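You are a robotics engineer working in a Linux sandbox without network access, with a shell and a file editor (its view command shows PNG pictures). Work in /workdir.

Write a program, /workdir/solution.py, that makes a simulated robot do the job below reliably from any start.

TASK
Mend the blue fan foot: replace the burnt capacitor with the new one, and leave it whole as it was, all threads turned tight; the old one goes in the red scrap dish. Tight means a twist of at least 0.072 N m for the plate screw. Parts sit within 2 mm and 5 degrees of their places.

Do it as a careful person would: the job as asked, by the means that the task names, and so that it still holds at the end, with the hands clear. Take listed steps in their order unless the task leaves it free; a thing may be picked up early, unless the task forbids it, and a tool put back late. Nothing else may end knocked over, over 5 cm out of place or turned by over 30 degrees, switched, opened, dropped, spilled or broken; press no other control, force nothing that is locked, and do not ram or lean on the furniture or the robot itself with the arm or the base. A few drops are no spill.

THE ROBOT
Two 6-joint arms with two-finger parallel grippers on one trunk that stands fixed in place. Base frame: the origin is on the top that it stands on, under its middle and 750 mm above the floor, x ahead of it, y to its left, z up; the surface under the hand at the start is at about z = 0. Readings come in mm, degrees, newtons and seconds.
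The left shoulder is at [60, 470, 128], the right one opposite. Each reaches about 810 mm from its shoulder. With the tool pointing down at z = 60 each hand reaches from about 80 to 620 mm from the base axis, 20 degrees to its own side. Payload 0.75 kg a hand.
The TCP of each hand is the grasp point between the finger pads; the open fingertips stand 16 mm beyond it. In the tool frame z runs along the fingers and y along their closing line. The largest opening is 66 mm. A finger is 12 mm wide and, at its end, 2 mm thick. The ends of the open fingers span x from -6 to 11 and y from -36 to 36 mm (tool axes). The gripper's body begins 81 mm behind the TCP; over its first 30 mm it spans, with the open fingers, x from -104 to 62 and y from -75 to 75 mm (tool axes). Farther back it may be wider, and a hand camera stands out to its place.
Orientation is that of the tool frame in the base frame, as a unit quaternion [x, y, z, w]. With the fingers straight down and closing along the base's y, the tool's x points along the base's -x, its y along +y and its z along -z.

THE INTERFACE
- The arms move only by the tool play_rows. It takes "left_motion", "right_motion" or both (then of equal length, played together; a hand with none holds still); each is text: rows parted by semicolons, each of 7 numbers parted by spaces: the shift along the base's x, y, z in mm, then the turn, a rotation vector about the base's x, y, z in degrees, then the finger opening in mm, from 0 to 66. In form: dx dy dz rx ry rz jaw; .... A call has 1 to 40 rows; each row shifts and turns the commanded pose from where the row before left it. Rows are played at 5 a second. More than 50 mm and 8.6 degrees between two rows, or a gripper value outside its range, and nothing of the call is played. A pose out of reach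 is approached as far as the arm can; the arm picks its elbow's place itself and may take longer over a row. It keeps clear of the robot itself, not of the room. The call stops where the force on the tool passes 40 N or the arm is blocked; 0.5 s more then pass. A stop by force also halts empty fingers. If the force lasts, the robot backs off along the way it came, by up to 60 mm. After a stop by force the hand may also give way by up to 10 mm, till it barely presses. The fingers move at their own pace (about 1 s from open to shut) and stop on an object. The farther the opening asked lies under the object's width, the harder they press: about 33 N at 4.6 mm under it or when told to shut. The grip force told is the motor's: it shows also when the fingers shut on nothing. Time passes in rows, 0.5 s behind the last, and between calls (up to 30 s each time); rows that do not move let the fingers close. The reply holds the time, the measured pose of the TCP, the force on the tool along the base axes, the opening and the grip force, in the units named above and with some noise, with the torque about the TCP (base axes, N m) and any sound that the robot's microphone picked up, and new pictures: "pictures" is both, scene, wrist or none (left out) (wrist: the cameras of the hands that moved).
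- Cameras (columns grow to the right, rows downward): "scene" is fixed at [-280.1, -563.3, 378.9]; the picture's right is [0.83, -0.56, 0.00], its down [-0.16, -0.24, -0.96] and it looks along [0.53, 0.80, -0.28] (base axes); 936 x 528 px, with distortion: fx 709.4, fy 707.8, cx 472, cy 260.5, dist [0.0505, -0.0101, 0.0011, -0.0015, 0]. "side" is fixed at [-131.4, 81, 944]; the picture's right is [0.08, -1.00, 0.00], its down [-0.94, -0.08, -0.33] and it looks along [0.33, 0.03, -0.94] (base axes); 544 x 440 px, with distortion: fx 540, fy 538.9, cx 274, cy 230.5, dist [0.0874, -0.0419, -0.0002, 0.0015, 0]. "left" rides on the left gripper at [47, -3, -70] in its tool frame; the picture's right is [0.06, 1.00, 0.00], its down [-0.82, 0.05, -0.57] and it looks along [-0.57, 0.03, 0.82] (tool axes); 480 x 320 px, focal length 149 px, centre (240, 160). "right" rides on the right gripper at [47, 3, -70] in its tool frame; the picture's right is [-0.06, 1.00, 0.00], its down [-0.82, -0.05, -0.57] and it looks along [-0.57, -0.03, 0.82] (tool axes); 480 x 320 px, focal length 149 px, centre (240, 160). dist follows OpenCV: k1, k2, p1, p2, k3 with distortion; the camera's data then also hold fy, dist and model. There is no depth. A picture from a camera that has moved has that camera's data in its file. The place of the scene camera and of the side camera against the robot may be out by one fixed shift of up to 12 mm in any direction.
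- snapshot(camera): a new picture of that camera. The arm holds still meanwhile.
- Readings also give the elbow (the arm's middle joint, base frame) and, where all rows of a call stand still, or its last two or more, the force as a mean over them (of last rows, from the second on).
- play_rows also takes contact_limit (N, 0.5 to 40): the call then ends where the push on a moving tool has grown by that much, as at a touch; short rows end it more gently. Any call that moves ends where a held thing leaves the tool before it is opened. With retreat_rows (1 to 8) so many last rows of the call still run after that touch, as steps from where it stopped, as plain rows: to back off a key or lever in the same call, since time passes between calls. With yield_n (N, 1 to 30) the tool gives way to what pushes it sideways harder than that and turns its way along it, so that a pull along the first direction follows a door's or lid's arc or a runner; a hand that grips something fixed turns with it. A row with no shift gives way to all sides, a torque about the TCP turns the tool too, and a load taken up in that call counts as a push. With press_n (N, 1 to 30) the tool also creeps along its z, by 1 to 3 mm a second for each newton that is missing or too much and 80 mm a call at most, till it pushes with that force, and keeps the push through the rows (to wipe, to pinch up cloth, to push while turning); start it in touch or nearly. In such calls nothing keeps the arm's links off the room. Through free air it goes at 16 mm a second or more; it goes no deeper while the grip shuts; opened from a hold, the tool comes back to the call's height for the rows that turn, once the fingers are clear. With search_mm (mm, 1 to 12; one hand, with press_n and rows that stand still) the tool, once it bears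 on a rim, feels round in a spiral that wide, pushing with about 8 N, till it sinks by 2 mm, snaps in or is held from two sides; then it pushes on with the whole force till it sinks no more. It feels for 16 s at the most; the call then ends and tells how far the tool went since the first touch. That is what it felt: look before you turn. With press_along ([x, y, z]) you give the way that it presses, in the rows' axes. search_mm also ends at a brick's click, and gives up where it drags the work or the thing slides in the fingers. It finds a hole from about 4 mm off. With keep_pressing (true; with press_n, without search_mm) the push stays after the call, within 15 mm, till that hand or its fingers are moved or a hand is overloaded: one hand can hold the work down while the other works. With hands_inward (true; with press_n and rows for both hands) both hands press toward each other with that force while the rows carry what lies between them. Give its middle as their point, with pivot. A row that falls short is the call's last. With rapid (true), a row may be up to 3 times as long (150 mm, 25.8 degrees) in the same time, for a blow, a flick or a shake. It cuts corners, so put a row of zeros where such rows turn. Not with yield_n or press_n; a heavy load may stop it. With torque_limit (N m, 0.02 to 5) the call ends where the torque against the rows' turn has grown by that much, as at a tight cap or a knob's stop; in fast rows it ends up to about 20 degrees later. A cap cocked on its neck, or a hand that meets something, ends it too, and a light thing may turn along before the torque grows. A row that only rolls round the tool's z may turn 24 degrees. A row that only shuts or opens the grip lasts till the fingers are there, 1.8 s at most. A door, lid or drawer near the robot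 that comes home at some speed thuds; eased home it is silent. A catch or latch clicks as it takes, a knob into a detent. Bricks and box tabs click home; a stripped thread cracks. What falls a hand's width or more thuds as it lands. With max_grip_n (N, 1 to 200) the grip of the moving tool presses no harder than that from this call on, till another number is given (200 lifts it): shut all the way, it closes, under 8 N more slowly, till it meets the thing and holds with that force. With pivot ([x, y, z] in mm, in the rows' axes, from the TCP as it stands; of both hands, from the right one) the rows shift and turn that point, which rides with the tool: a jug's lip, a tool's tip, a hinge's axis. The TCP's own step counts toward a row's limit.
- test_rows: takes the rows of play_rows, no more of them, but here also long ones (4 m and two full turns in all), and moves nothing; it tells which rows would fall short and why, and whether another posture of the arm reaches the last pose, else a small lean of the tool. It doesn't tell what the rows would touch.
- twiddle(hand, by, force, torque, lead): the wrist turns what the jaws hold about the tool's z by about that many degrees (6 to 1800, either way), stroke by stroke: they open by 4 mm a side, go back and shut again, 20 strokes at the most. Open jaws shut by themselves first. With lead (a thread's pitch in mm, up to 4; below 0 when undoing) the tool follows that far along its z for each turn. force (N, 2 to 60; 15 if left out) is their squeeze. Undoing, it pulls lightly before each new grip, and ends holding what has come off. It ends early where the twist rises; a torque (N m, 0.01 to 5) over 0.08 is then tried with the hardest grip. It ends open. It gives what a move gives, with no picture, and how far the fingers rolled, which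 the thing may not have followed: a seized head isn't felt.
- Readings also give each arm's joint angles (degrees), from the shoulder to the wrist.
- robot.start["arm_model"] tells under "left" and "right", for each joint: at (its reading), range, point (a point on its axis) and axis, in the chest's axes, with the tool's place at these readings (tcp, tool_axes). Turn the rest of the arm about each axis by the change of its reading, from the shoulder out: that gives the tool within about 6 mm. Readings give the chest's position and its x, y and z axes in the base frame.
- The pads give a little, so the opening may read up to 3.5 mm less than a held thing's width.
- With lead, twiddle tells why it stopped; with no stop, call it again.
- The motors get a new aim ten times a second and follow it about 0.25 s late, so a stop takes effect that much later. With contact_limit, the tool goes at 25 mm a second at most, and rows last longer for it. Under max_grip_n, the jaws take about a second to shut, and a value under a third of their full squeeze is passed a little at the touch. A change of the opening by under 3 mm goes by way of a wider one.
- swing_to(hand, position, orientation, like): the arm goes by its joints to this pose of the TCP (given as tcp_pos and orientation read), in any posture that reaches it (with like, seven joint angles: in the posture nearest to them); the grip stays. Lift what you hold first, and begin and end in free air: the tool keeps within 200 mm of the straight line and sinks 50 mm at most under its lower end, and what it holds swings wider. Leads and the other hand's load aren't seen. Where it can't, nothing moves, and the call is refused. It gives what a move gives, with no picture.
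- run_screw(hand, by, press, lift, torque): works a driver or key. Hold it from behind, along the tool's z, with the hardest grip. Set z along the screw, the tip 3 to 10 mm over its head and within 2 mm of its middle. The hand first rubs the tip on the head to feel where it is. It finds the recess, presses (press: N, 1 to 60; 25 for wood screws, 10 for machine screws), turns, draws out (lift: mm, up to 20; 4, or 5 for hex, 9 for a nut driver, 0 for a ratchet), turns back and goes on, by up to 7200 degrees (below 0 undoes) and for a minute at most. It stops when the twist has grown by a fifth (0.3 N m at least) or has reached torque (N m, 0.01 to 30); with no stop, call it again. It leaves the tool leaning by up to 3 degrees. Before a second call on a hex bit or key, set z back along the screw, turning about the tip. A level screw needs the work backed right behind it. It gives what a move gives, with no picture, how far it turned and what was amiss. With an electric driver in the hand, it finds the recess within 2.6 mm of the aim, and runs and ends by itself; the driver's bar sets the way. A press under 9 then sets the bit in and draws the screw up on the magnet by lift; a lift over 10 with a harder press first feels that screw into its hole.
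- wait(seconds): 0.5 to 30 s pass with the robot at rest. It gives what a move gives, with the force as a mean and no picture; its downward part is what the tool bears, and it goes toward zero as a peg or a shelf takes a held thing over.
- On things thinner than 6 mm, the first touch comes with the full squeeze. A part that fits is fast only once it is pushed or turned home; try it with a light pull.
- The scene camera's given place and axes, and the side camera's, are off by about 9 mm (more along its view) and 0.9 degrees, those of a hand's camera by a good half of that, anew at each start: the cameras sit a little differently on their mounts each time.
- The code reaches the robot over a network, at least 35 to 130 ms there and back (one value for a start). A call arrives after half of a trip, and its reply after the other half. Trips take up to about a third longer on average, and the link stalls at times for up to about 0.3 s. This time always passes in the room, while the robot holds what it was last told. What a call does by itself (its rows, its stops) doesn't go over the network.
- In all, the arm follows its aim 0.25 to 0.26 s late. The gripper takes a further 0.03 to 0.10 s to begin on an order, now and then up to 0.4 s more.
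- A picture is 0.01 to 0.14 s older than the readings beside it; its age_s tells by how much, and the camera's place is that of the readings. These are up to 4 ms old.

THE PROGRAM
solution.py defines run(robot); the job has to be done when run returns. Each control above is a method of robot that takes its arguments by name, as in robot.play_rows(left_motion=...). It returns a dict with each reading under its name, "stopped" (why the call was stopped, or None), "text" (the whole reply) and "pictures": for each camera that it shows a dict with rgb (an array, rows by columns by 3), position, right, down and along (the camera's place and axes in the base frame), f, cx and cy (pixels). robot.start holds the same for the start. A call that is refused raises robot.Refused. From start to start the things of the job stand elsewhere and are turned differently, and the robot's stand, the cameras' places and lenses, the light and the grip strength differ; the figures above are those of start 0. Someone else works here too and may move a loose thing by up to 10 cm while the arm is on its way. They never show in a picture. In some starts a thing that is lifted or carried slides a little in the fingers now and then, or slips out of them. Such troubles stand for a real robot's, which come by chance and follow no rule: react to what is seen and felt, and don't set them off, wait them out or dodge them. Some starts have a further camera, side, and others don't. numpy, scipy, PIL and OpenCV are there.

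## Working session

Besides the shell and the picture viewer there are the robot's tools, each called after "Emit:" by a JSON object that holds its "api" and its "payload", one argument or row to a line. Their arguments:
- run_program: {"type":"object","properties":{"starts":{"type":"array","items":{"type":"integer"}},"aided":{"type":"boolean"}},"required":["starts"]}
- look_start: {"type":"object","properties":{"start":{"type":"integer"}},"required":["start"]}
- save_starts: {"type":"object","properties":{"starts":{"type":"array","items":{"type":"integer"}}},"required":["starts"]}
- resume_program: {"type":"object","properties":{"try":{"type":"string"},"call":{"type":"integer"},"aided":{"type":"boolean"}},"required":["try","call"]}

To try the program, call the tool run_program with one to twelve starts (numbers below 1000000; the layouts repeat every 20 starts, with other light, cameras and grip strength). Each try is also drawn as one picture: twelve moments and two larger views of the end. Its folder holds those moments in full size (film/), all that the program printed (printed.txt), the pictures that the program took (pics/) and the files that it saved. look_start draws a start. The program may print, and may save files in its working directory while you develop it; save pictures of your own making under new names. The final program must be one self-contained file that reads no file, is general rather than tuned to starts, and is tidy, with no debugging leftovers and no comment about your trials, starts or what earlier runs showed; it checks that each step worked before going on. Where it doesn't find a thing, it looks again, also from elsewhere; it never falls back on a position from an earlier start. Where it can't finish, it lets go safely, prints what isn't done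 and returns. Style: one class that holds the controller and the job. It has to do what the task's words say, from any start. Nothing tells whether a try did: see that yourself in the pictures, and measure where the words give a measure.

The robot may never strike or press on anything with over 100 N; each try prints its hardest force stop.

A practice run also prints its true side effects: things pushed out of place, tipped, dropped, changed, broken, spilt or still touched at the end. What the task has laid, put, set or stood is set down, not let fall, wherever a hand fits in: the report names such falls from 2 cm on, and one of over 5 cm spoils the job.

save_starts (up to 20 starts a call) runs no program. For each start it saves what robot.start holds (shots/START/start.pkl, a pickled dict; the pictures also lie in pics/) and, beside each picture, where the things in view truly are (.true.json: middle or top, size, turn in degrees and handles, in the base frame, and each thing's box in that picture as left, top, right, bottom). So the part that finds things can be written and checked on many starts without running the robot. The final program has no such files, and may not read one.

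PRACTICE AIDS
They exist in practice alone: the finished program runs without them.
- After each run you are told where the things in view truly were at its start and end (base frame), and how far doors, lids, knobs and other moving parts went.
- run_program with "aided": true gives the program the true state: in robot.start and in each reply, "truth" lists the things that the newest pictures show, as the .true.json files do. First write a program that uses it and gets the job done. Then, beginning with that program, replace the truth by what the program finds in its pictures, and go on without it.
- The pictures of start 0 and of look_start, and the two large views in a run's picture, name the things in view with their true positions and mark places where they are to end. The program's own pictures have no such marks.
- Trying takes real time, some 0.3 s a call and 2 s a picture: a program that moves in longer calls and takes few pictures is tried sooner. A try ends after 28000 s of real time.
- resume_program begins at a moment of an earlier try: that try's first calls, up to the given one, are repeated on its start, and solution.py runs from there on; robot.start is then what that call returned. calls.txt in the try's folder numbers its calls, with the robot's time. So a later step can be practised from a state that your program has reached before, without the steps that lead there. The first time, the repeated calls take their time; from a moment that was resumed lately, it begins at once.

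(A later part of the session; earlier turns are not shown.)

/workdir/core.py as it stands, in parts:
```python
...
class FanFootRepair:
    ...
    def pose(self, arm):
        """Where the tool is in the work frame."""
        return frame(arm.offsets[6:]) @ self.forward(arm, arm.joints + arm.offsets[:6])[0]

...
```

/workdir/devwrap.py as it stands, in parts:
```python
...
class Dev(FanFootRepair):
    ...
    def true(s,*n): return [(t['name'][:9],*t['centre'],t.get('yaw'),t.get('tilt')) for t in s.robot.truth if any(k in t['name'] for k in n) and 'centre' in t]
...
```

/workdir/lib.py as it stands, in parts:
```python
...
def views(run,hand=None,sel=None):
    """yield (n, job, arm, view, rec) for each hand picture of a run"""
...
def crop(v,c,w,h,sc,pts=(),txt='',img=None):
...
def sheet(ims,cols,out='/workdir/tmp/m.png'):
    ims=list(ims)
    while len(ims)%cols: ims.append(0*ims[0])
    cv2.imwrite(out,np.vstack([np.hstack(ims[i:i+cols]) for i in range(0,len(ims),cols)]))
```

```bash
cd /workdir && cat src/10_arm.py src/20_sight.py
```

```text
    # ------------------------------------------------------------------ the arms

    def make_arm(self, name, side):
        model = self.robot.start["arm_model"][name]
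        chest = np.array(self.robot.start["chest position"], float)
        axes = np.array(model["axis"], float)
        real = np.linalg.norm(axes, axis=1) > 0.5
        tool, mount = frame(chest + model["tcp"]), frame((47.2, -2.8 * side, -70.9))
        tool[:3, :3] = Rotation.from_matrix(np.array(model["tool_axes"]).T).as_matrix()
        mount[:3, :3] = Rotation.from_euler("ZXZ", [-90 - 3.45 * side, 35.1, 180], degrees=True).as_matrix()
        arm = SimpleNamespace(
            name=name, side=side, real=real, tool=tool, mount=mount,
            axes=axes[real] / np.linalg.norm(axes[real], axis=1, keepdims=True),
            points=np.array(model["point"])[real] + chest, rest=np.array(model["at"])[real],
            limits=np.array(model["range"])[real], jaw=66.0,
            # What to add to the six joint readings, and then to the position, to reach the work frame.
            offsets=np.zeros(9), doubt=np.diag([4, 0.4, 0.4, 3, 3, 4, 60, 60, 2.0]) ** 2,
            # How far each joint's command must lie from its angle to bear the arm's weight.
            lead=np.array([0, -0.9, -0.5, 0, 0, 0]))
        self.read(arm)
        arm.command = self.forward(arm, arm.joints)[0]
        return arm

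    @staticmethod
    def forward(arm, joints):
        """The tool's pose at these joint angles, and how it changes with each of them."""
        pose, axes, points = np.eye(4), [], []
        for axis, point, angle in zip(arm.axes, arm.points, joints - arm.rest):
            axes.append(pose[:3, :3] @ axis)
            points.append(place(pose, point))
            link = frame(turn=axis * angle)
            link[:3, 3] = point - link[:3, :3] @ point
            pose = pose @ link
        pose = pose @ arm.tool
        return pose, np.c_[np.radians(np.cross(axes, pose[:3, 3] - points)), axes].T

    def inverse(self, arm, goal, joints):
        """The joint angles for a pose, found from nearby ones; None if it is out of reach."""
        for _ in range(30):
            pose, jac = self.forward(arm, joints)
            miss = gap(goal, pose)
            if np.abs(miss).max() < 0.004:
                within = (joints > arm.limits[:, 0] + 1) & (joints < arm.limits[:, 1] - 1)
                return joints if within.all() else None
            step = np.linalg.solve(jac.T @ jac + 1e-4 * np.eye(6), jac.T @ miss)
            joints = joints + step * min(1.0, 15 / np.abs(step).max())
        return None

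    def read(self, arm):
        """Take over the last reply; the tool's pose refines the rounded joint readings."""
        joints = np.array(self.reply[arm.name + "_joint angles"], float)[arm.real]
        told = frame(self.reply[arm.name + "_tcp_pos"])
        told[:3, :3] = Rotation.from_quat(self.reply[arm.name + "_orientation"]).as_matrix()
        pose, jac = self.forward(arm, joints)
        arm.joints = joints + np.linalg.solve(jac.T @ jac + 2 * np.eye(6), jac.T @ gap(told, pose))
        arm.opening = self.reply[arm.name + "_opening"]
        arm.force = np.array(self.reply[arm.name + "_force"], float)
        arm.moment = np.array(self.reply[arm.name + "_moment"], float)

    def pose(self, arm):
        """Where the tool is in the work frame."""
        return frame(arm.offsets[6:]) @ self.forward(arm, arm.joints + arm.offsets[:6])[0]

    def joints_for(self, arm, goal, near):
        """The joint readings at which the tool has this pose in the work frame, or None."""
        joints = self.inverse(arm, frame(-arm.offsets[6:]) @ goal, near + arm.offsets[:6])
        return None if joints is None else joints - arm.offsets[:6]

    def take(self, reply):
        self.reply = reply
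        self.read(self.left)
        self.read(self.right)
        return not reply["stopped"]

    def swing(self, arm, joints):
        """Go to these joint angles. Unlike rows, this leaves the command known."""
        arm.command, like = self.forward(arm, joints + arm.lead)[0], np.zeros(len(arm.real))
        like[arm.real] = joints
        return self.take(self.robot.swing_to(
            hand=arm.name, position=arm.command[:3, 3].tolist(), like=like.tolist(),
            orientation=Rotation.from_matrix(arm.command[:3, :3]).as_quat().tolist()))

    def play(self, arm, rows, **options):
        """Play rows of (step, opening) and keep track of the command; False if the robot stopped."""
        for first in range(0, len(rows), 40):
            batch = rows[first:first + 40]
            text = "; ".join(" ".join(f"{v:.4f}" for v in (*step, jaw)) for step, jaw in batch)
            for step, arm.jaw in batch:
                arm.command = nudge(arm.command, step)
            if not self.take(self.robot.play_rows(**{arm.name + "_motion": text}, **options)):
                arm.command = self.forward(arm, arm.joints + arm.lead)[0]
                return False
        return True

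    def rows_through(self, arm, commands, jaw):
        """Rows that lead the command through these sets of joint angles."""
        rows, last = [], arm.command
        for joints in commands:
            pose = self.forward(arm, joints)[0]
            step = gap(pose, last)
            parts = int(max(np.linalg.norm(step[:3]) / 48, np.linalg.norm(step[3:]) / 8.4)) + 1
            rows += [(step / parts, jaw)] * parts
            last = pose
        return rows

    def move(self, arm, goal, speed=30.0, jaw=None, learn=True):
        """Go straight to a pose. Each joint's command leads by its friction, and drops that lead at the end."""
        start = self.pose(arm)
        way = gap(goal, start)
        count = int(max(np.linalg.norm(way[:3]) / speed, np.linalg.norm(way[3:]) / 7)) + 1
        shares = np.arange(1.0, count + 1)
        if np.abs(way).max() / count > 3:
            shares = np.r_[0.3, shares[:-1], count - 0.4, count - 0.12, count]
        path, signs, commands = [arm.joints], np.zeros(6), []
        for share in shares / count:
            path.append(self.joints_for(arm, nudge(start, share * way), path[-1]))
            if path[-1] is None:
                raise RuntimeError(f"a pose is out of the {arm.name} arm's reach")
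            change = path[-1] - path[-2]
            signs = np.where(abs(change) > 0.04 / len(shares), np.sign(change), signs)
            commands.append(path[-1] + arm.lead + signs * JOINT_FRICTION)
        commands += [commands[-1], path[-1] + arm.lead]
        if not self.play(arm, self.rows_through(arm, commands, arm.jaw if jaw is None else jaw)):
            return False
        if learn:
            arm.lead[:3] += 0.5 * np.clip(path[-1] - arm.joints, -0.6, 0.6)[:3]
        return True

    def settle(self, arm, goal, within=0.8, tries=10, **options):
        """Move, and correct until the readings agree with the goal; False if they never do."""
        for _ in range(tries):
            if not self.move(arm, goal, **options):
                return False
            if np.linalg.norm(gap(goal, self.pose(arm))[:3]) < within:
                return True
        return False

    def set_jaw(self, arm, jaw, **options):
        return self.play(arm, [(np.zeros(6), jaw)] * 2, **options)

    # ------------------------------------------------------------------ sight

    def picture(self, arm):
        """A picture of the hand's camera, with the fingers masked and the colours balanced."""
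        shot = self.robot.snapshot(camera=arm.name)["pictures"][arm.name]
        rgb = shot["rgb"].astype(np.float32)
        view = SimpleNamespace(f=shot["f"], centre=np.array([shot["cx"], shot["cy"]]) - 0.5, opening=arm.opening,
                               light=rgb @ np.float32([0.299, 0.587, 0.114]), camera=self.pose(arm) @ arm.mount)
        fingers = np.zeros(view.light.shape, np.uint8)
        for side in (-1, 1):
            outline = project(view, arm.mount, (FINGER_OUTLINE + [0, arm.opening / 2, 0]) * [1, side, 1])
            cv2.fillPoly(fingers, [np.round(outline).astype(np.int32)], 1)
        view.free = np.pad(1 - cv2.dilate(fingers, np.ones((5, 5)))[3:-3, 3:-3], 3).astype(np.float32)
        core = cv2.erode(fingers, np.ones((9, 9))) > 0
        black = rgb[core & (view.light <= np.percentile(view.light[core], 70))].mean(0)
        colours = cv2.blur(rgb, (3, 3))[(view.free > 0) & (rgb.max(2) < 248)]
        ranked = colours[np.argsort(colours.sum(1))]
        white = np.median(ranked[int(0.8 * len(ranked)):int(0.97 * len(ranked))], axis=0)
        view.colour = cv2.GaussianBlur(np.maximum((rgb - black) / np.maximum(white - black, 10) * 125 + 25, 0),
                                       (0, 0), 0.7)
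        red, _, blue = cv2.split(view.colour)
        view.blue = np.clip(((blue - red) / (blue + red + 80) - 0.09) / 0.08, 0, 1) * view.free
        return view

    @staticmethod
    def finger_edges(opening):
        points, tangents = [], []
        counts = (20, 4, 30, 8, 10, 8) if opening > 40 else (20, 4, 30)
        for side in (-1, 1):
            for (first, last), count in zip(FINGER_EDGES, counts):
                margin = 0.25 if count == 4 else 0.1
                shares = np.linspace(margin, 1 - margin, count)[:, None]
                points.append((first + shares * (last - first) + [0, opening / 2, 0]) * [1, side, 1])
                tangents += [-side * (last - first) * [1, side, 1] / np.linalg.norm(last - first)] * count
        return np.vstack(points), np.array(tangents)

    def fit_mount(self, arm, views):
        """How the camera sits on the hand, from the edges of the fingers; and the share of edges that agree."""
        grid = np.arange(-21, 21.1, 1.5)
        shifts = np.stack(np.meshgrid(grid, grid, grid), -1).reshape(-1, 3)
        shifts = shifts[np.linalg.norm(shifts @ arm.mount[:3, :3] / [3, 3, 6], axis=1) < 4.5]
        edges, score = [(view, *self.finger_edges(view.opening)) for view in views], 0
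        for view, points, tangents in edges:
            normals = 3 * edge_pixels(view, arm.mount, points, tangents)[1]
            pixels, image = project(view, arm.mount, points - shifts[:, None]), np.log(view.light + 15)
            score = score + np.clip(sample(image, pixels + normals) - sample(image, pixels - normals), -0.5, 0.5).sum(1)
        x = np.r_[shifts[np.argmax(score)], 0, 0, 0]
        for reach in (6, 4, 3, 2, 2):
            seen = []
            for view, points, tangents in edges:
                pixels, normals = edge_pixels(view, nudge(arm.mount, x), points, tangents)
                found, slope = find_edges(view.light, pixels, normals, reach)
                seen.append(np.c_[points, found, normals][slope > 4])
            points, found, normals = np.split(np.vstack(seen), [3, 5], axis=1)
            x, misses, _ = robust_step(
                lambda s: ((project(views[0], nudge(arm.mount, s), points) - found) * normals).sum(1) * 6 / reach,
                x, np.diag(np.array([4, 4, 6, 0.2, 0.2, 0.2]) ** -2.0))
        return nudge(arm.mount, x), np.sum(abs(misses) < 1.5) / sum(len(e[1]) for e in edges)

    @staticmethod
    def find_foot(view):
        """Search a whole picture for the blue rim; gives the camera's rough pose in the work frame."""
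        cell, half = 3.0, 34
        x, y = np.mgrid[-half:half + 1, -half:half + 1] * cell
        kernels = {}
        for yaw in range(-16, 17, 4):
            local = abs(place(frame(turn=(0, 0, -yaw)), np.stack([x, y, 0 * x], -1))[..., :2]) - 50
            depth = np.linalg.norm(np.maximum(local, 0), axis=2) + np.minimum(local.max(2), 0) - 27.5
            ring, inside, outside = np.exp(-0.5 * (depth / 3) ** 2), abs(depth + 16) < 8, abs(depth - 18) < 7
            kernels[yaw] = np.float32(ring / ring.sum() - 0.5 * inside / inside.sum() - 0.5 * outside / outside.sum())
        x, y = np.mgrid[-30:420:cell, -330:380:cell]
        table, best = np.stack([x, y, np.full(x.shape, RIM_Z)], -1), (-np.inf, None)
        for rise, roll, pitch in np.mgrid[-10:11:10, -9:10:3, -9:10:3].reshape(3, -1).T:
            camera = nudge(view.camera, np.array([0, 0, rise, roll, pitch, 0.0]))
            pixels = project(view, camera, table).astype(np.float32)
            plan = cv2.remap(view.blue, pixels[..., 0], pixels[..., 1], cv2.INTER_LINEAR)
            for yaw, kernel in kernels.items():
                _, score, _, (j, i) = cv2.minMaxLoc(cv2.matchTemplate(plan, kernel, cv2.TM_CCORR))
                if score > best[0]:
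                    foot = frame(table[i + half, j + half] * [1, 1, 0], (0, 0, yaw))
                    best = score, np.linalg.inv(foot) @ camera
        return best[1]

    @staticmethod
    def fit_rim(view, camera, prior):
        """Fit the camera's pose to the rim. Gives the step to it, its information and the share of edges that agree."""
        outer, outward = rounded_square(80, 30, RIM_Z)
        tangents, middle, x = np.cross([0, 0, 1], outward), outer - 2.5 * outward, np.zeros(6)
        for reach in (14, 8, 4):
            guess, steps = nudge(camera, x), np.arange(-reach - 5, reach + 5.1, 0.5)
            blue = sample(view.blue, project(view, guess, middle[:, None] + steps[:, None] * outward[:, None]))
            ridge = (blue[:, 8:-12] + blue[:, 12:-8] - blue[:, :-20] - blue[:, 20:]) / 2
            found, normals = edge_pixels(view, guess, middle + steps[10 + ridge.argmax(1), None] * outward, tangents)
            good = (ridge.max(1) > 0.25) & (sample(view.free, found) > 0.99)
            x = robust_step(lambda s: ((project(view, nudge(camera, s), middle) - found) * normals).sum(1)[good]
                            * 4 / reach, x, prior)[0]
        points, off_rim = np.vstack([outer, outer - 5 * outward]), np.vstack([outward, -outward])
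        tangents, is_outer = np.vstack([tangents, tangents]), np.arange(len(points)) < len(outer)
        for reach in (2.5, 1.5, 1.5):
            guess = nudge(camera, x)
            pixels, normals = edge_pixels(view, guess, points, tangents)
            width = ((project(view, guess, points - 2.5 * off_rim) - pixels) * normals).sum(1, keepdims=True)
            normals *= np.sign(width)
            width = np.minimum(abs(width), 2.5)
            darker = sample(view.light, pixels + width * normals) < sample(view.light, pixels - 1.5 * normals)
            normals[darker & is_outer] *= -1
            found, slope = find_edges(view.light, pixels, normals, reach)
            visible = sample(view.free, pixels) > 0.99
            good = visible & (slope > 3)
            weight = (np.clip(slope / 15, 0.3, 1) * np.clip(width[:, 0] / 2, 0.3, 1))[good] * 5 / reach
            x, misses, information = robust_step(
                lambda s: ((project(view, nudge(camera, s), points) - found) * normals).sum(1)[good] * weight, x, prior)
        return x, information, np.sum(abs(misses / weight) < 0.75) / max(visible.sum(), 120)

    def look(self, arm):
        """Take a picture and correct the arm's offsets by the rim in it; view.agreed tells how well it fitted."""
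        view = self.picture(arm)
        tool = self.pose(arm)
        arm.doubt += np.diag([0.02, 0.01, 0.01, 0.02, 0.02, 0.05, 0.3, 0.3, 0.05]) ** 2
        lever = np.eye(6)
        lever[:3, 3:] = np.radians(np.cross(np.eye(3), view.camera[:3, 3] - tool[:3, 3])).T
        slopes = lever @ np.c_[self.forward(arm, arm.joints + arm.offsets[:6])[1], np.eye(6)[:, :3]]
        expected = slopes @ arm.doubt @ slopes.T + np.diag(POSE_SCATTER ** 2)
        step, information, view.agreed = self.fit_rim(view, view.camera, np.linalg.inv(expected + np.eye(6)))
        view.surprise = np.linalg.solve(lever, step)
        if view.agreed > 0.6:
            gain = arm.doubt @ slopes.T @ np.linalg.inv(expected + 6 * np.linalg.inv(information))
            arm.offsets += gain @ step
            arm.doubt -= gain @ slopes @ arm.doubt
            view.camera = self.pose(arm) @ arm.mount
        return view
```

```bash
cd /workdir && cat src/30_setup.py src/40_screws.py src/90_tail.py devwrap.py lib.py
```

```text
    # ------------------------------------------------------------------ getting ready

    def park(self, arm):
        """Draw the hand up and back to its own side."""
        here = self.pose(arm)
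        shoulder = arm.points[1] + arm.offsets[6:]
        out = here[:3, 3] - shoulder
        out = out * [1, 1, 0] * min(1.0, 440 / np.linalg.norm(out[:2]))
        here[:3, 3] = (shoulder + out) * [1, 1, 0] + [0, 0, 275]
        self.move(arm, here, 40)
        self.move(arm, upright((shoulder[0] + 130, shoulder[1] - 130 * arm.side, 275), -60 * arm.side), 40)

    def calibrate(self, arm):
        """Learn how the camera sits on the hand, and then where the foot is."""
        yaw = -90 * arm.side
        self.swing(arm, arm.joints)
        self.move(arm, upright((170, 60 * arm.side, 265), yaw), 40, jaw=30)
        views = [self.picture(arm)]
        self.move(arm, upright((175, 0, 200), yaw), 40, jaw=66)
        views.append(self.picture(arm))
        arm.mount, agreed = self.fit_mount(arm, views)
        view = self.picture(arm)
        camera = self.find_foot(view)
        step, _, found = self.fit_rim(view, camera, np.diag(np.array([10, 10, 10, 3, 3, 3]) ** -2.0))
        tool = nudge(camera, step) @ np.linalg.inv(arm.mount)
        arm.offsets[6:8] = gap(tool, self.pose(arm))[:2]
        for _ in range(3):
            slopes = np.c_[self.forward(arm, arm.joints + arm.offsets[:6])[1], np.eye(6)[:, :3]]
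            noise = np.diag([2, 2, 2, 0.5, 0.5, 0.5]) ** 2
            arm.offsets += arm.doubt @ slopes.T @ np.linalg.solve(slopes @ arm.doubt @ slopes.T + noise, gap(tool, self.pose(arm)))
        for spot, turn in (((0, 20 * arm.side, 140), 0), ((0, 20 * arm.side, 130), 80), ((40, 40 * arm.side, 125), 0), ((0, 15 * arm.side, 110), 0)):
            self.move(arm, upright(spot, yaw + turn * arm.side))
            self.look(arm)

    # ------------------------------------------------------------------ the screws

    def roll_rows(self, arm, angle, jaw, pace=22.0):
        """Rows that only roll the wrist; above zero is the way that tightens."""
        count = int(abs(angle) / pace) + 1
        return [(np.r_[0, 0, 0, arm.command[:3, 2] * angle / count], jaw)] * count


def run(robot):
    FanFootRepair(robot).run()

# ---- development wrapper
import pickle, copy, time, os, traceback
def dbg(*a):
    with open('dbg.txt','a') as f: print(*a,file=f)
np.set_printoptions(precision=2, suppress=True, linewidth=200, floatmode='fixed')
class Proxy:
    def __init__(s, robot):
        s.r=robot; s.start=robot.start; s.Refused=robot.Refused; s.log=[robot.start]; s.job=None; s.n=0; s.truth=robot.start.get('truth',[])
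    def __getattr__(s, name):
        f=getattr(s.r,name)
        def call(**k):
            if s.job is not None: s.log[-1]['state']=s.job.state()
            rep=f(**k); s.n+=1
            rec=dict(rep); rec['call']=(name,k); rec['n']=s.n; s.log.append(rec)
            if rep.get('truth'): s.truth=rep['truth']
            ex=[l for l in rep['text'].split('\n') if not l.startswith(('left_','right_','chest','t:','left joints','right joints','taken'))]
            if ex: dbg('  !',s.n,name,ex)
            return rep
        return call
class Dev(FanFootRepair):
    def __init__(s, robot, resume=None):
        p=Proxy(robot); super().__init__(p); p.job=s
        if resume:
            L=pickle.load(open(f'/workdir/runs/{resume[0]}/log.pkl','rb'))
            s.__dict__.update(pickle.loads([r for r in L if r.get('n')==resume[1]][0]['state'])); p.n=resume[1]; p.log[0]['n']=p.n
    def state(s): return pickle.dumps({k:v for k,v in s.__dict__.items() if k not in('robot','reply')})
    def save(s):
        s.robot.log[-1]['state']=s.state(); pickle.dump(s.robot.log,open('log.pkl','wb'))
    def show(s,arm,tag=''):
        P=s.pose(arm)
        dbg('#%d'%s.robot.n,tag,'t',s.reply['t'],P[:3,3],Rotation.from_matrix((P@frame(turn=(0,180,0)))[:3,:3]).as_euler('zxy',degrees=True),'F',arm.force,'Mz',arm.moment[2],'o',arm.opening)
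    def true(s,*n): return [(t['name'][:9],*t['centre'],t.get('yaw'),t.get('tilt')) for t in s.robot.truth if any(k in t['name'] for k in n) and 'centre' in t]
    def look(s,arm,*a,**k):
        v=super().look(arm,*a,**k); dbg('#%d'%s.robot.n,'look',arm.name,'%.2f'%v.agreed,v.surprise); return v
    def move(s,arm,goal,*a,**k):
        r=super().move(arm,goal,*a,**k)
        with open('moves.txt','a') as f: print('#%d'%s.robot.n,arm.name,goal[:3,3],gap(s.pose(arm),goal),arm.lead[:3],arm.force,file=f)
        return r
def run(robot):
    d=Dev(robot,globals().get('RESUME'))
    try: main(d)
    finally: d.save()
import pickle,sys,numpy as np,glob,os
sys.path.insert(0,'/workdir')
from core import *
np.set_printoptions(precision=2, suppress=True, linewidth=220, floatmode='fixed')
class Fake:
    def __init__(s,start): s.start=start
    def snapshot(s,camera): return s.rep
def views(run,hand=None,sel=None):
    """yield (n, job, arm, view, rec) for each hand picture of a run"""
    L=pickle.load(open(f'/workdir/runs/{run}/log.pkl','rb'))
    F=Fake(L[0]); j=FanFootRepair(F)
    for r in L[1:]:
        for nm in ('left','right'):
            if nm in r.get('pictures',{}) and hand in (None,nm) and 'state' in r and (sel is None or r['n'] in sel):
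                j.__dict__.update(pickle.loads(r['state'])); F.rep=r; a=getattr(j,nm)
                v=j.picture(a); v.rgb=r['pictures'][nm]['rgb']
                yield r['n'],j,a,v,r
def crop(v,c,w,h,sc,pts=(),txt='',img=None):
    x0,y0=int(c[0])-w//2,int(c[1])-h//2
    im=v.rgb[...,::-1] if img is None else np.clip(img,0,255).astype(np.uint8)
    if im.ndim==2: im=np.dstack([im]*3)
    im=cv2.copyMakeBorder(im,300,300,300,300,0)[y0+300:y0+300+h,x0+300:x0+300+w]
    im=cv2.resize(im,None,fx=sc,fy=sc,interpolation=cv2.INTER_CUBIC)
    for k,P in enumerate(pts):
        for p in np.reshape(P,(-1,2)):
            cv2.circle(im,tuple(np.int32(np.clip(((p-[x0,y0])+.5)*sc*16,-1e6,1e6))),18,[(0,255,0),(0,0,255),(255,255,0),(255,0,255)][k%4],-1,cv2.LINE_AA,4)
    cv2.putText(im,str(txt),(2,12),0,.42,(0,255,255))
    return im
def sheet(ims,cols,out='/workdir/tmp/m.png'):
    ims=list(ims)
    while len(ims)%cols: ims.append(0*ims[0])
    cv2.imwrite(out,np.vstack([np.hstack(ims[i:i+cols]) for i in range(0,len(ims),cols)]))
```

```bash
cd /workdir && cat tmp/e19.py; echo ------; cat e.py; ls runs | tail -30; cat mont.py
```

```text
Z=np.zeros(6)
def screws(d): return [t[1:] for t in d.true('plate screw')]
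def snap(d,a): d.robot.snapshot(camera=a.name)
def at_screw(d,a,sx,sy,yaw):
    g=lambda z,yaw: upright((sx,sy,z),yaw)@frame((-1.5,0,0))
    d.move(a,g(90,-60*a.side),jaw=20); d.move(a,g(80,yaw)); d.settle(a,g(71,yaw),1.0)
    d.move(a,g(65.5,yaw),learn=False); d.show(a,'down')
def stroke(d,a,n,ang=200,**k):
    d.play(a,([(Z,0)]+d.roll_rows(a,-ang,0,23.5)+[(Z,16)]+d.roll_rows(a,ang,16,23.5))*n,**k)
def pick_driver(d,a,O):
    T=[t for t in d.robot.start['truth'] if 'driver' in t['name']][0]
    c=np.array(T['centre'])-O; h=np.array(T['handles'][0])-O; u=(h-c)/np.linalg.norm(h-c)
    p=c+u*(148-c[2])/u[2]; dbg('driver',c,h,p)
    d.move(a,upright((20,-80,265),60),jaw=66); d.move(a,upright((p[0],p[1],265),60)); snap(d,a)
    d.move(a,upright((p[0],p[1],235),60)); snap(d,a)
    d.settle(a,upright(p,60),1.0,4); snap(d,a); d.set_jaw(a,0); d.show(a,'grip'); snap(d,a); d.robot.snapshot(camera='scene')
    L=d.pose(a)[2,3]-10
    d.move(a,upright((p[0],p[1],250),60)); snap(d,a); d.robot.snapshot(camera='scene'); d.show(a,'up')
    d.move(a,upright((20,-60,235),60)); v=d.look(a); d.robot.snapshot(camera='scene')
    T=[t for t in d.robot.truth if 'driver' in t['name']][0]; dbg(T)
    c=np.array(T['centre'])-O; h=np.array(T['handles'][0])-O
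    I=np.linalg.inv(d.pose(a)); c=place(I,c); h=place(I,h); dbg('in tool',c,h,L)
    return L
def main(d):
    S=int(os.getcwd().split('start')[-1]); a=d.right
    O=np.array([t for t in d.robot.start['truth'] if 'bottom plate' in t['name']][0]['centre'])*[1,1,0]
    if S in (0,7):
        d.calibrate(a); d.L=pick_driver(d,a,O)
    if S==20:
        d.calibrate(a); at_screw(d,a,55,-55,-40)
        for g in (10,14,18,22,26,200):
            stroke(d,a,1,46,max_grip_n=g,pictures='wrist'); dbg(g,screws(d))
        d.set_jaw(a,0); dbg(d.reply['right_gripper_force']); d.set_jaw(a,30)
        d.move(a,upright((55,-55,100),-40)); d.move(a,upright((0,0,90),90)); d.move(a,upright((0,0,68),90)); d.set_jaw(a,0,pictures='wrist'); d.show(a,'rib')
        for y in (-10,-20,-40,-65,-40,0):
            d.move(a,upright((0,y,68),90),8,learn=False); d.show(a,'drag'); snap(d,a); dbg(d.true('tray','fan foot','driver'))
        d.set_jaw(a,40); d.move(a,upright((0,0,120),90))
    if S==40:
        d.park(d.right); d.calibrate(d.left)
        for a in (d.left,d.right):
            if a is d.right: d.park(d.left); d.calibrate(a)
            for sx in (55,-55):
                yaw=-100-20*a.side
                at_screw(d,a,sx,55*a.side,yaw)
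                for k in range(6): stroke(d,a,2); d.play(a,[(np.array([0,0,.7,0,0,0]),16)])
                snap(d,a); d.show(a,'undone'); dbg(screws(d))
                d.move(a,upright((sx,55*a.side,95),yaw))
        d.move(a,upright((0,0,110),0),jaw=40); d.move(a,upright((0,0,110),90)); d.look(a)
------
RESUME=('019_start40',117)
Z=np.zeros(6)
def snap(d,a): d.robot.snapshot(camera=a.name)
def main(d):
    d.park(d.right)
    a=d.left
    g=lambda x,y,z: upright((x,y,z),-90)@frame((-3.3,0,0))
    d.move(a,g(0,60,200),jaw=66); d.move(a,g(0,20,120)); d.look(a); d.look(a)
    d.move(a,g(0,0,80),jaw=36); d.settle(a,g(0,0,67.5),1.0,6); d.set_jaw(a,0,pictures='wrist'); d.show(a,'grip')
    d.move(a,g(0,0,95),6); snap(d,a)
    d.move(a,g(65,340,95),25); snap(d,a); dbg(d.true('plate'))
    d.move(a,g(65,340,35),15); d.show(a,'low'); snap(d,a); dbg(d.true('plate'))
    d.move(a,g(65,340,17),3,learn=False); d.show(a,'down'); d.set_jaw(a,40,pictures='wrist'); dbg(d.true('plate'))
    d.move(a,g(65,360,80),jaw=66); snap(d,a); d.robot.snapshot(camera='scene'); dbg(d.true('plate'))
    d.move(a,g(0,20,120)); d.look(a)
    d.move(a,g(0,0,70),jaw=36); d.look(a); d.settle(a,g(0,0,48),1.0,6); d.set_jaw(a,0,pictures='wrist'); d.show(a,'grip')
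    for z in (52,56,62,75):
        d.move(a,g(0,0,z),4,learn=False); d.show(a,'pull'); snap(d,a); dbg(d.true('burnt','blue fan'))
    d.move(a,g(0,-30,80)); snap(d,a)
    d.settle(a,g(1.5,1.5,62),1.0,5); snap(d,a); d.show(a,'over')
    d.play(a,[(Z,0)]*5,press_n=15,search_mm=4,pictures='wrist'); d.show(a,'search'); dbg(d.true('burnt','blue fan'))
    d.play(a,[(Z,0)]*5); d.show(a,'after')
    d.set_jaw(a,36); d.move(a,g(0,0,100)); d.swing(a,a.joints); d.show(a,'swung'); d.look(a)
    d.move(a,g(65,340,95)); d.move(a,g(65,340,35)); d.settle(a,g(65,340,19.5),1.0,6); d.set_jaw(a,0,pictures='wrist'); d.show(a,'grip')
    d.move(a,g(65,340,95),8); snap(d,a); d.move(a,g(0,0,95),25); snap(d,a); dbg(d.true('plate'))
    d.settle(a,g(0,0,82),1.0,5); snap(d,a); dbg(d.true('plate','blue fan'))
    d.play(a,[(Z,0)]*5,press_n=5,search_mm=5,pictures='wrist'); d.show(a,'search'); dbg(d.true('plate','blue fan'))
    d.set_jaw(a,36); d.move(a,g(0,20,120),jaw=66); d.look(a); dbg(d.true('plate','blue fan'))
004_start4
005_start0
005_start3
005_start4
005_start7
006_start0
007_start0
008_start0
009_start0
009_start4
009_start8
010_start0
010_start4
011_start0
012_start0
013_start0
014_start0
015_start0
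016_start0
017_start0
018_start0
019_start0
019_start20
019_start40
019_start7
020_start0
020_start20
020_start40
021_start40
022_start40
#!/usr/bin/env python3
# usage: mont.py out cols scale [crop x0,y0,x1,y1 or -] files...
import sys,cv2,numpy as np,os
out,cols,sc,crop=sys.argv[1],int(sys.argv[2]),float(sys.argv[3]),sys.argv[4]
ims=[]
for f in sys.argv[5:]:
    im=cv2.imread(f)
    if crop!='-':
        x0,y0,x1,y1=map(int,crop.split(','));im=im[y0:y1,x0:x1]
    g=float(os.environ.get('G',1))
    im=(255*(im/255.)**g).astype(np.uint8)
    im=cv2.resize(im,None,fx=sc,fy=sc,interpolation=cv2.INTER_CUBIC if sc>1 else cv2.INTER_AREA)
    cv2.putText(im,os.path.basename(f)[:-4],(3,12),0,0.45,(0,255,255),1)
    ims.append(im)
H=max(i.shape[0] for i in ims);W=max(i.shape[1] for i in ims)
ims=[cv2.copyMakeBorder(i,0,H-i.shape[0],0,W-i.shape[1],0) for i in ims]
while len(ims)%cols: ims.append(np.zeros_like(ims[0]))
cv2.imwrite(out,np.vstack([np.hstack(ims[i:i+cols]) for i in range(0,len(ims),cols)]))
```

```bash
cd /workdir && cut -c1-260 runs/022_start40/dbg.txt | head -120; ls runs/022_start40/pics; python3 -c "
import json
for t in json.load(open('shots/0/pics/000_scene.true.json')): print(t)" | cut -c1-400
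```

```text
#122 look left 0.93 [-0.00  0.92  0.18 -0.04 -0.08 -0.54]
#123 look left 0.93 [-0.07  0.43  0.12 -0.05 -0.06 -0.36]
#129 grip t 400.7 [-0.14 -3.36 67.57] [-90.08   0.10  -0.00] F [0.00 2.70 1.00] Mz 0.0 o 13.6
[('bottom pl', 249.0, 368.0, 86.0, -89.0, 1), ('plate scr', 194.0, 422.0, 77.0, -42.0, 1), ('plate scr', 304.0, 423.0, 78.0, 22.0, 1), ('plate scr', 195.0, 312.0, 78.0, -45.0, 1), ('plate scr', 305.0, 313.0, 80.0, 9.0, 1)]
#134 low t 410.4 [ 64.41 336.40  36.72] [-89.96  -0.22  -0.16] F [-0.30 -0.20 -3.90] Mz -0.01 o 13.6
[('bottom pl', 246.0, 369.0, 22.0, -89.0, 0), ('plate scr', 191.0, 423.0, 14.0, -42.0, 0), ('plate scr', 300.0, 424.0, 14.0, 22.0, 0), ('plate scr', 192.0, 313.0, 15.0, -45.0, 0), ('plate scr', 302.0, 314.0, 15.0, 9.0, 0)]
#136 down t 412.8 [ 65.91 336.57  21.24] [-89.89  -0.29  -0.29] F [-4.90  1.90 12.70] Mz 0.03 o 13.6
[('bottom pl', 248.0, 369.0, 7.0, -89.0, 0), ('plate scr', 191.0, 423.0, 7.0, -42.0, 0), ('plate scr', 301.0, 425.0, 7.0, 22.0, 0), ('plate scr', 193.0, 313.0, 7.0, -45.0, 0), ('plate scr', 303.0, 314.0, 7.0, 9.0, 0)]
[('bottom pl', 248.0, 369.0, 7.0, -89.0, 0), ('plate scr', 191.0, 423.0, 7.0, -42.0, 0), ('plate scr', 301.0, 425.0, 7.0, 22.0, 0), ('plate scr', 193.0, 313.0, 7.0, -45.0, 0), ('plate scr', 303.0, 314.0, 7.0, 9.0, 0)]
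#142 look left 0.74 [ 0.23  4.56 -0.11 -1.39 -0.07 -0.29]
#144 look left 0.47 [-2.55 -1.92  2.43 -0.57  0.12  0.15]
#149 grip t 430.6 [-0.26 -3.11 47.31] [-90.19   0.37   0.10] F [-0.70  0.40 -0.40] Mz 0.02 o 13.9
#150 pull t 431.9 [-0.57 -2.23 47.49] [-90.27   0.60   0.21] F [ 0.20 -0.30 -1.00] Mz -0.03 o 13.9
[('burnt cap', 184.0, 30.0, 32.0, -90.0, 0), ('blue fan ', 184.0, 30.0, 30.0, -90.0, 0)]
#152 pull t 433.6 [-0.20 -2.34 49.96] [-90.13   0.65   0.15] F [-0.30 -2.50 -3.70] Mz 0.02 o 13.9
[('burnt cap', 185.0, 30.0, 34.0, -89.0, 0), ('blue fan ', 185.0, 30.0, 33.0, -89.0, 0)]
#154 pull t 436.0 [-0.35 -2.02 57.90] [-90.11   0.46   0.20] F [ 0.10 -1.20 -6.30] Mz -0.09 o 13.9
[('burnt cap', 184.0, 30.0, 42.0, -90.0, 0), ('blue fan ', 184.0, 30.0, 41.0, -90.0, 0)]
#156 pull t 438.6 [-1.58  0.06 69.80] [-90.20   1.04   0.34] F [-0.10  0.10 -4.00] Mz 0.04 o 13.9
[('burnt cap', 184.0, 32.0, 54.0, -90.0, 0), ('blue fan ', 184.0, 32.0, 53.0, -90.0, 0)]
#165 over t 447.4 [ 0.38 -1.92 60.23] [-90.02   0.01   0.09] F [ 0.10 -2.30 -2.50] Mz 0.01 o 13.9
  ! 166 play_rows ['the left tool went since the first touch: [-0.5, 3.4, -0.9]']
#166 search t 465.8 [ 0.38  0.75 46.67] [-89.30  -1.80  -0.48] F [ 1.40 -7.90  5.70] Mz -0.2 o 13.9
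[('burnt cap', 185.0, 32.0, 32.0, -90.0, 0), ('blue fan ', 185.0, 32.0, 30.0, -90.0, 0)]
#167 after t 467.4 [ 0.39  0.92 46.75] [-89.20  -1.80  -0.52] F [ 1.90 -6.30  4.30] Mz -0.23 o 13.9
#170 swung t 471.4 [-1.26  6.97 79.75] [-88.71  -0.59  -0.28] F [ 0.10 -0.60 -2.00] Mz 0.05 o 35.9
#171 look left 0.75 [ 1.93 -3.77  2.27  0.34 -0.07 -0.05]
#177 grip t 483.2 [ 65.41 336.44  19.83] [-90.12  -0.11  -0.10] F [-1.40  0.40 -0.50] Mz -0.02 o 13.6
[('bottom pl', 183.0, 32.0, 76.0, -89.0, 1), ('plate scr', 127.0, 87.0, 70.0, -41.0, 1), ('plate scr', 236.0, 88.0, 70.0, 22.0, 1), ('plate scr', 128.0, -23.0, 68.0, -45.0, 1), ('plate scr', 238.0, -22.0, 68.0, 9.0, 1)]
[('bottom pl', 184.0, 30.0, 67.0, -89.0, 0), ('plate scr', 128.0, 84.0, 60.0, -42.0, 0), ('plate scr', 238.0, 86.0, 60.0, 22.0, 0), ('plate scr', 129.0, -26.0, 59.0, -45.0, 0), ('plate scr', 239.0, -25.0, 60.0, 9.0, 0), ('blue fan ', 185.0, 33.0, 30.0, -90.0, 
  ! 188 play_rows ['the left tool went since the first touch: [-0.8, 6.3, -4.4]']
#188 search t 516.8 [-0.36  1.19 67.74] [-89.86  -1.48  -1.00] F [1.20 0.40 7.00] Mz -0.24 o 13.6
[('bottom pl', 184.0, 33.0, 55.0, -90.0, 0), ('plate scr', 127.0, 85.0, 52.0, -36.0, 61), ('plate scr', 237.0, 85.0, 53.0, -1.0, 63), ('plate scr', 130.0, -19.0, 52.0, -61.0, 43), ('plate scr', 238.0, -18.0, 52.0, 16.0, 51), ('blue fan ', 184.0, 33.0, 30.0, -9
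#191 look left 0.88 [-0.55 -4.05 -0.85  0.11  0.11  0.18]
[('bottom pl', 184.0, 33.0, 55.0, -90.0, 0), ('plate scr', 127.0, 85.0, 52.0, -37.0, 61), ('plate scr', 237.0, 85.0, 53.0, -2.0, 63), ('plate scr', 130.0, -19.0, 52.0, -61.0, 46), ('plate scr', 238.0, -18.0, 52.0, 17.0, 52), ('blue fan ', 184.0, 33.0, 30.0, -9
149_right.json
149_right.png
154_left.json
154_left.png
155_left.json
155_left.png
161_left.json
161_left.png
164_left.json
164_left.png
166_left.json
166_left.png
168_left.json
168_left.png
170_left.json
170_left.png
172_left.json
172_left.png
173_scene.json
173_scene.png
175_left.json
175_left.png
177_left.json
177_left.png
182_left.json
182_left.png
184_left.json
184_left.png
186_left.json
186_left.png
188_left.json
188_left.png
190_left.json
190_left.png
193_left.json
193_left.png
199_left.json
199_left.png
200_left.json
200_left.png
206_left.json
206_left.png
212_left.json
212_left.png
214_left.json
214_left.png
217_left.json
217_left.png
223_left.json
223_left.png
224_left.json
224_left.png
228_left.json
228_left.png
time_s
things
```

View /workdir/start0/pics/000_side.png

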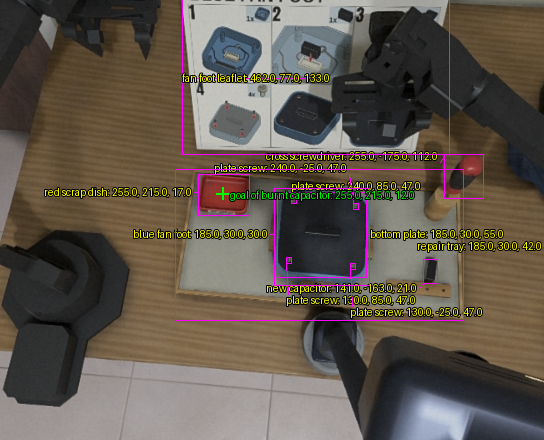

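```bash
cd /workdir && cat > tmp/b1.py <<'E'
from lib import *
ims=[]
for n,j,a,v,r in views('022_start40','left'):
    print(n, j.pose(a)[:3,3], a.opening)
    if n in (142,144,149,171,139,180):
        ims.append(crop(v,(240,160),480,320,1.6,txt=n))
sheet(ims,2)
E
PYTHONPATH=. python3 tmp/b1.py
```

```text
Traceback (most recent call last):
  File "/workdir/tmp/b1.py", line 1, in <module>
    from lib import *
  File "/workdir/lib.py", line 3, in <module>
    from core import *
  File "/workdir/core.py", line 10, in <module>
    import cv2
ModuleNotFoundError: No module named 'cv2'
```

View /workdir/tmp/m.png

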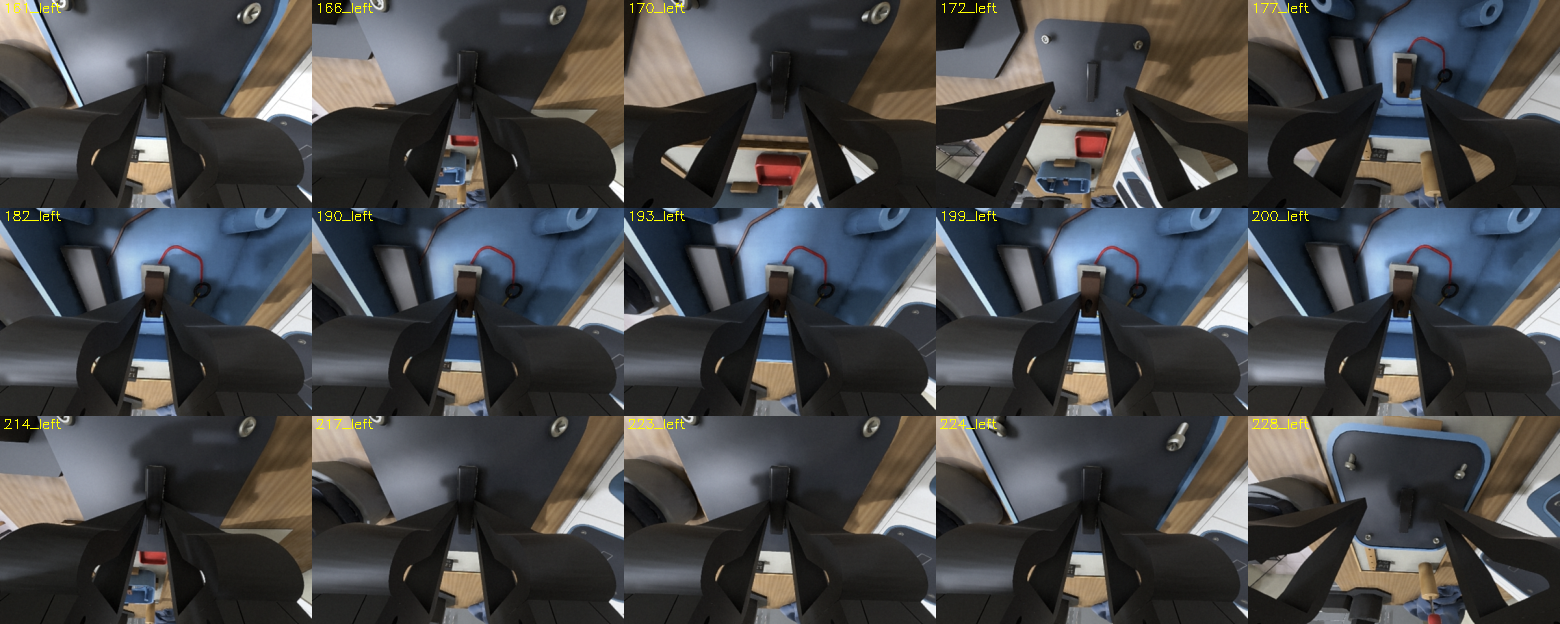

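```bash
cd /workdir && echo $PYTHONPATH; cat > py <<'E'
#!/bin/bash
cd /workdir; PYTHONPATH=/workdir:$PYTHONPATH exec python3 "$@"
E
chmod +x py; ./py tmp/b1.py
```

```text
122 [  3.52  16.79 118.62] 66.0
123 [  3.55  17.03 118.65] 66.0
129 [-0.14 -3.36 67.57] 13.6
131 [-0.13 -2.18 89.32] 13.6
133 [ 66.89 334.83 100.08] 13.6
135 [ 64.41 336.40  36.72] 13.6
137 [ 65.19 336.86  21.13] 39.6
139 [ 64.17 357.38  82.79] 65.8
142 [  1.06  20.39 116.86] 65.8
144 [-1.15 -3.48 68.13] 35.6
149 [-0.26 -3.11 47.31] 13.9
151 [-0.57 -2.23 47.49] 13.9
153 [-0.20 -2.34 49.96] 13.9
155 [-0.35 -2.02 57.90] 13.9
157 [-1.58  0.06 69.80] 13.9
159 [  0.21 -29.78  79.39] 13.9
165 [ 0.38 -1.92 60.23] 13.9
166 [ 0.38  0.75 46.67] 13.9
171 [-0.03  5.33 80.65] 35.9
177 [ 65.41 336.44  19.83] 13.6
179 [ 65.22 335.82  95.44] 13.6
181 [-0.89 -0.59 90.07] 13.6
187 [-0.09 -2.96 80.84] 13.6
188 [-0.36  1.19 67.74] 13.6
191 [-5.52 21.55 95.26] 65.8
```

View /workdir/tmp/m.png

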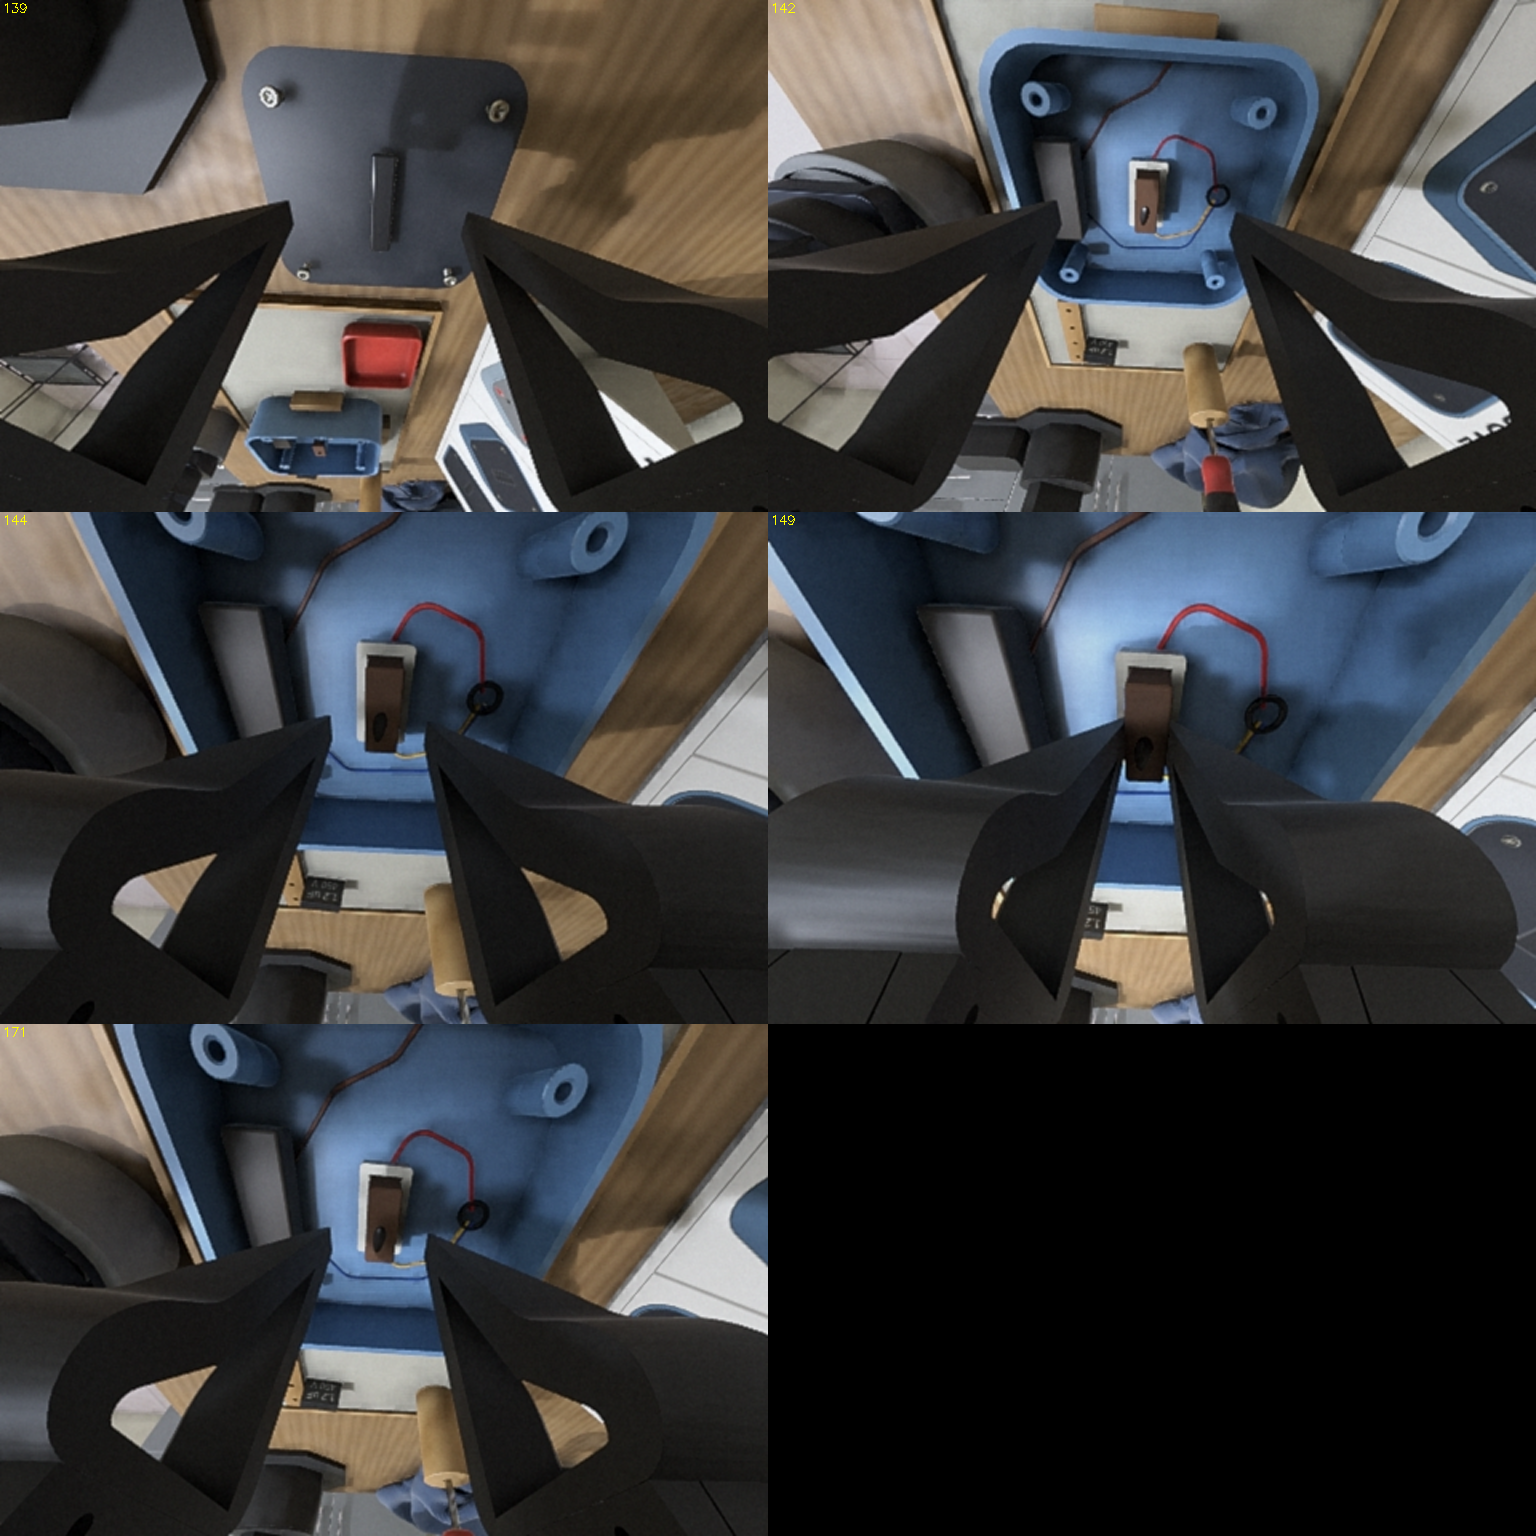

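```bash
cd /workdir && ls runs/022_start40/film; G=0.6 ./mont.py tmp/m.png 2 0.9 - start0/pics/000_scene.png runs/022_start40/pics/173_scene.png shots/3/pics/000_scene.png shots/8/pics/000_scene.png
```

```text
00_381s.png
01_401s.png
02_401s.png
03_417s.png
04_441s.png
05_441s.png
06_466s.png
07_466s.png
08_491s.png
09_519s.png
10_519s.png
11_521s.png
```

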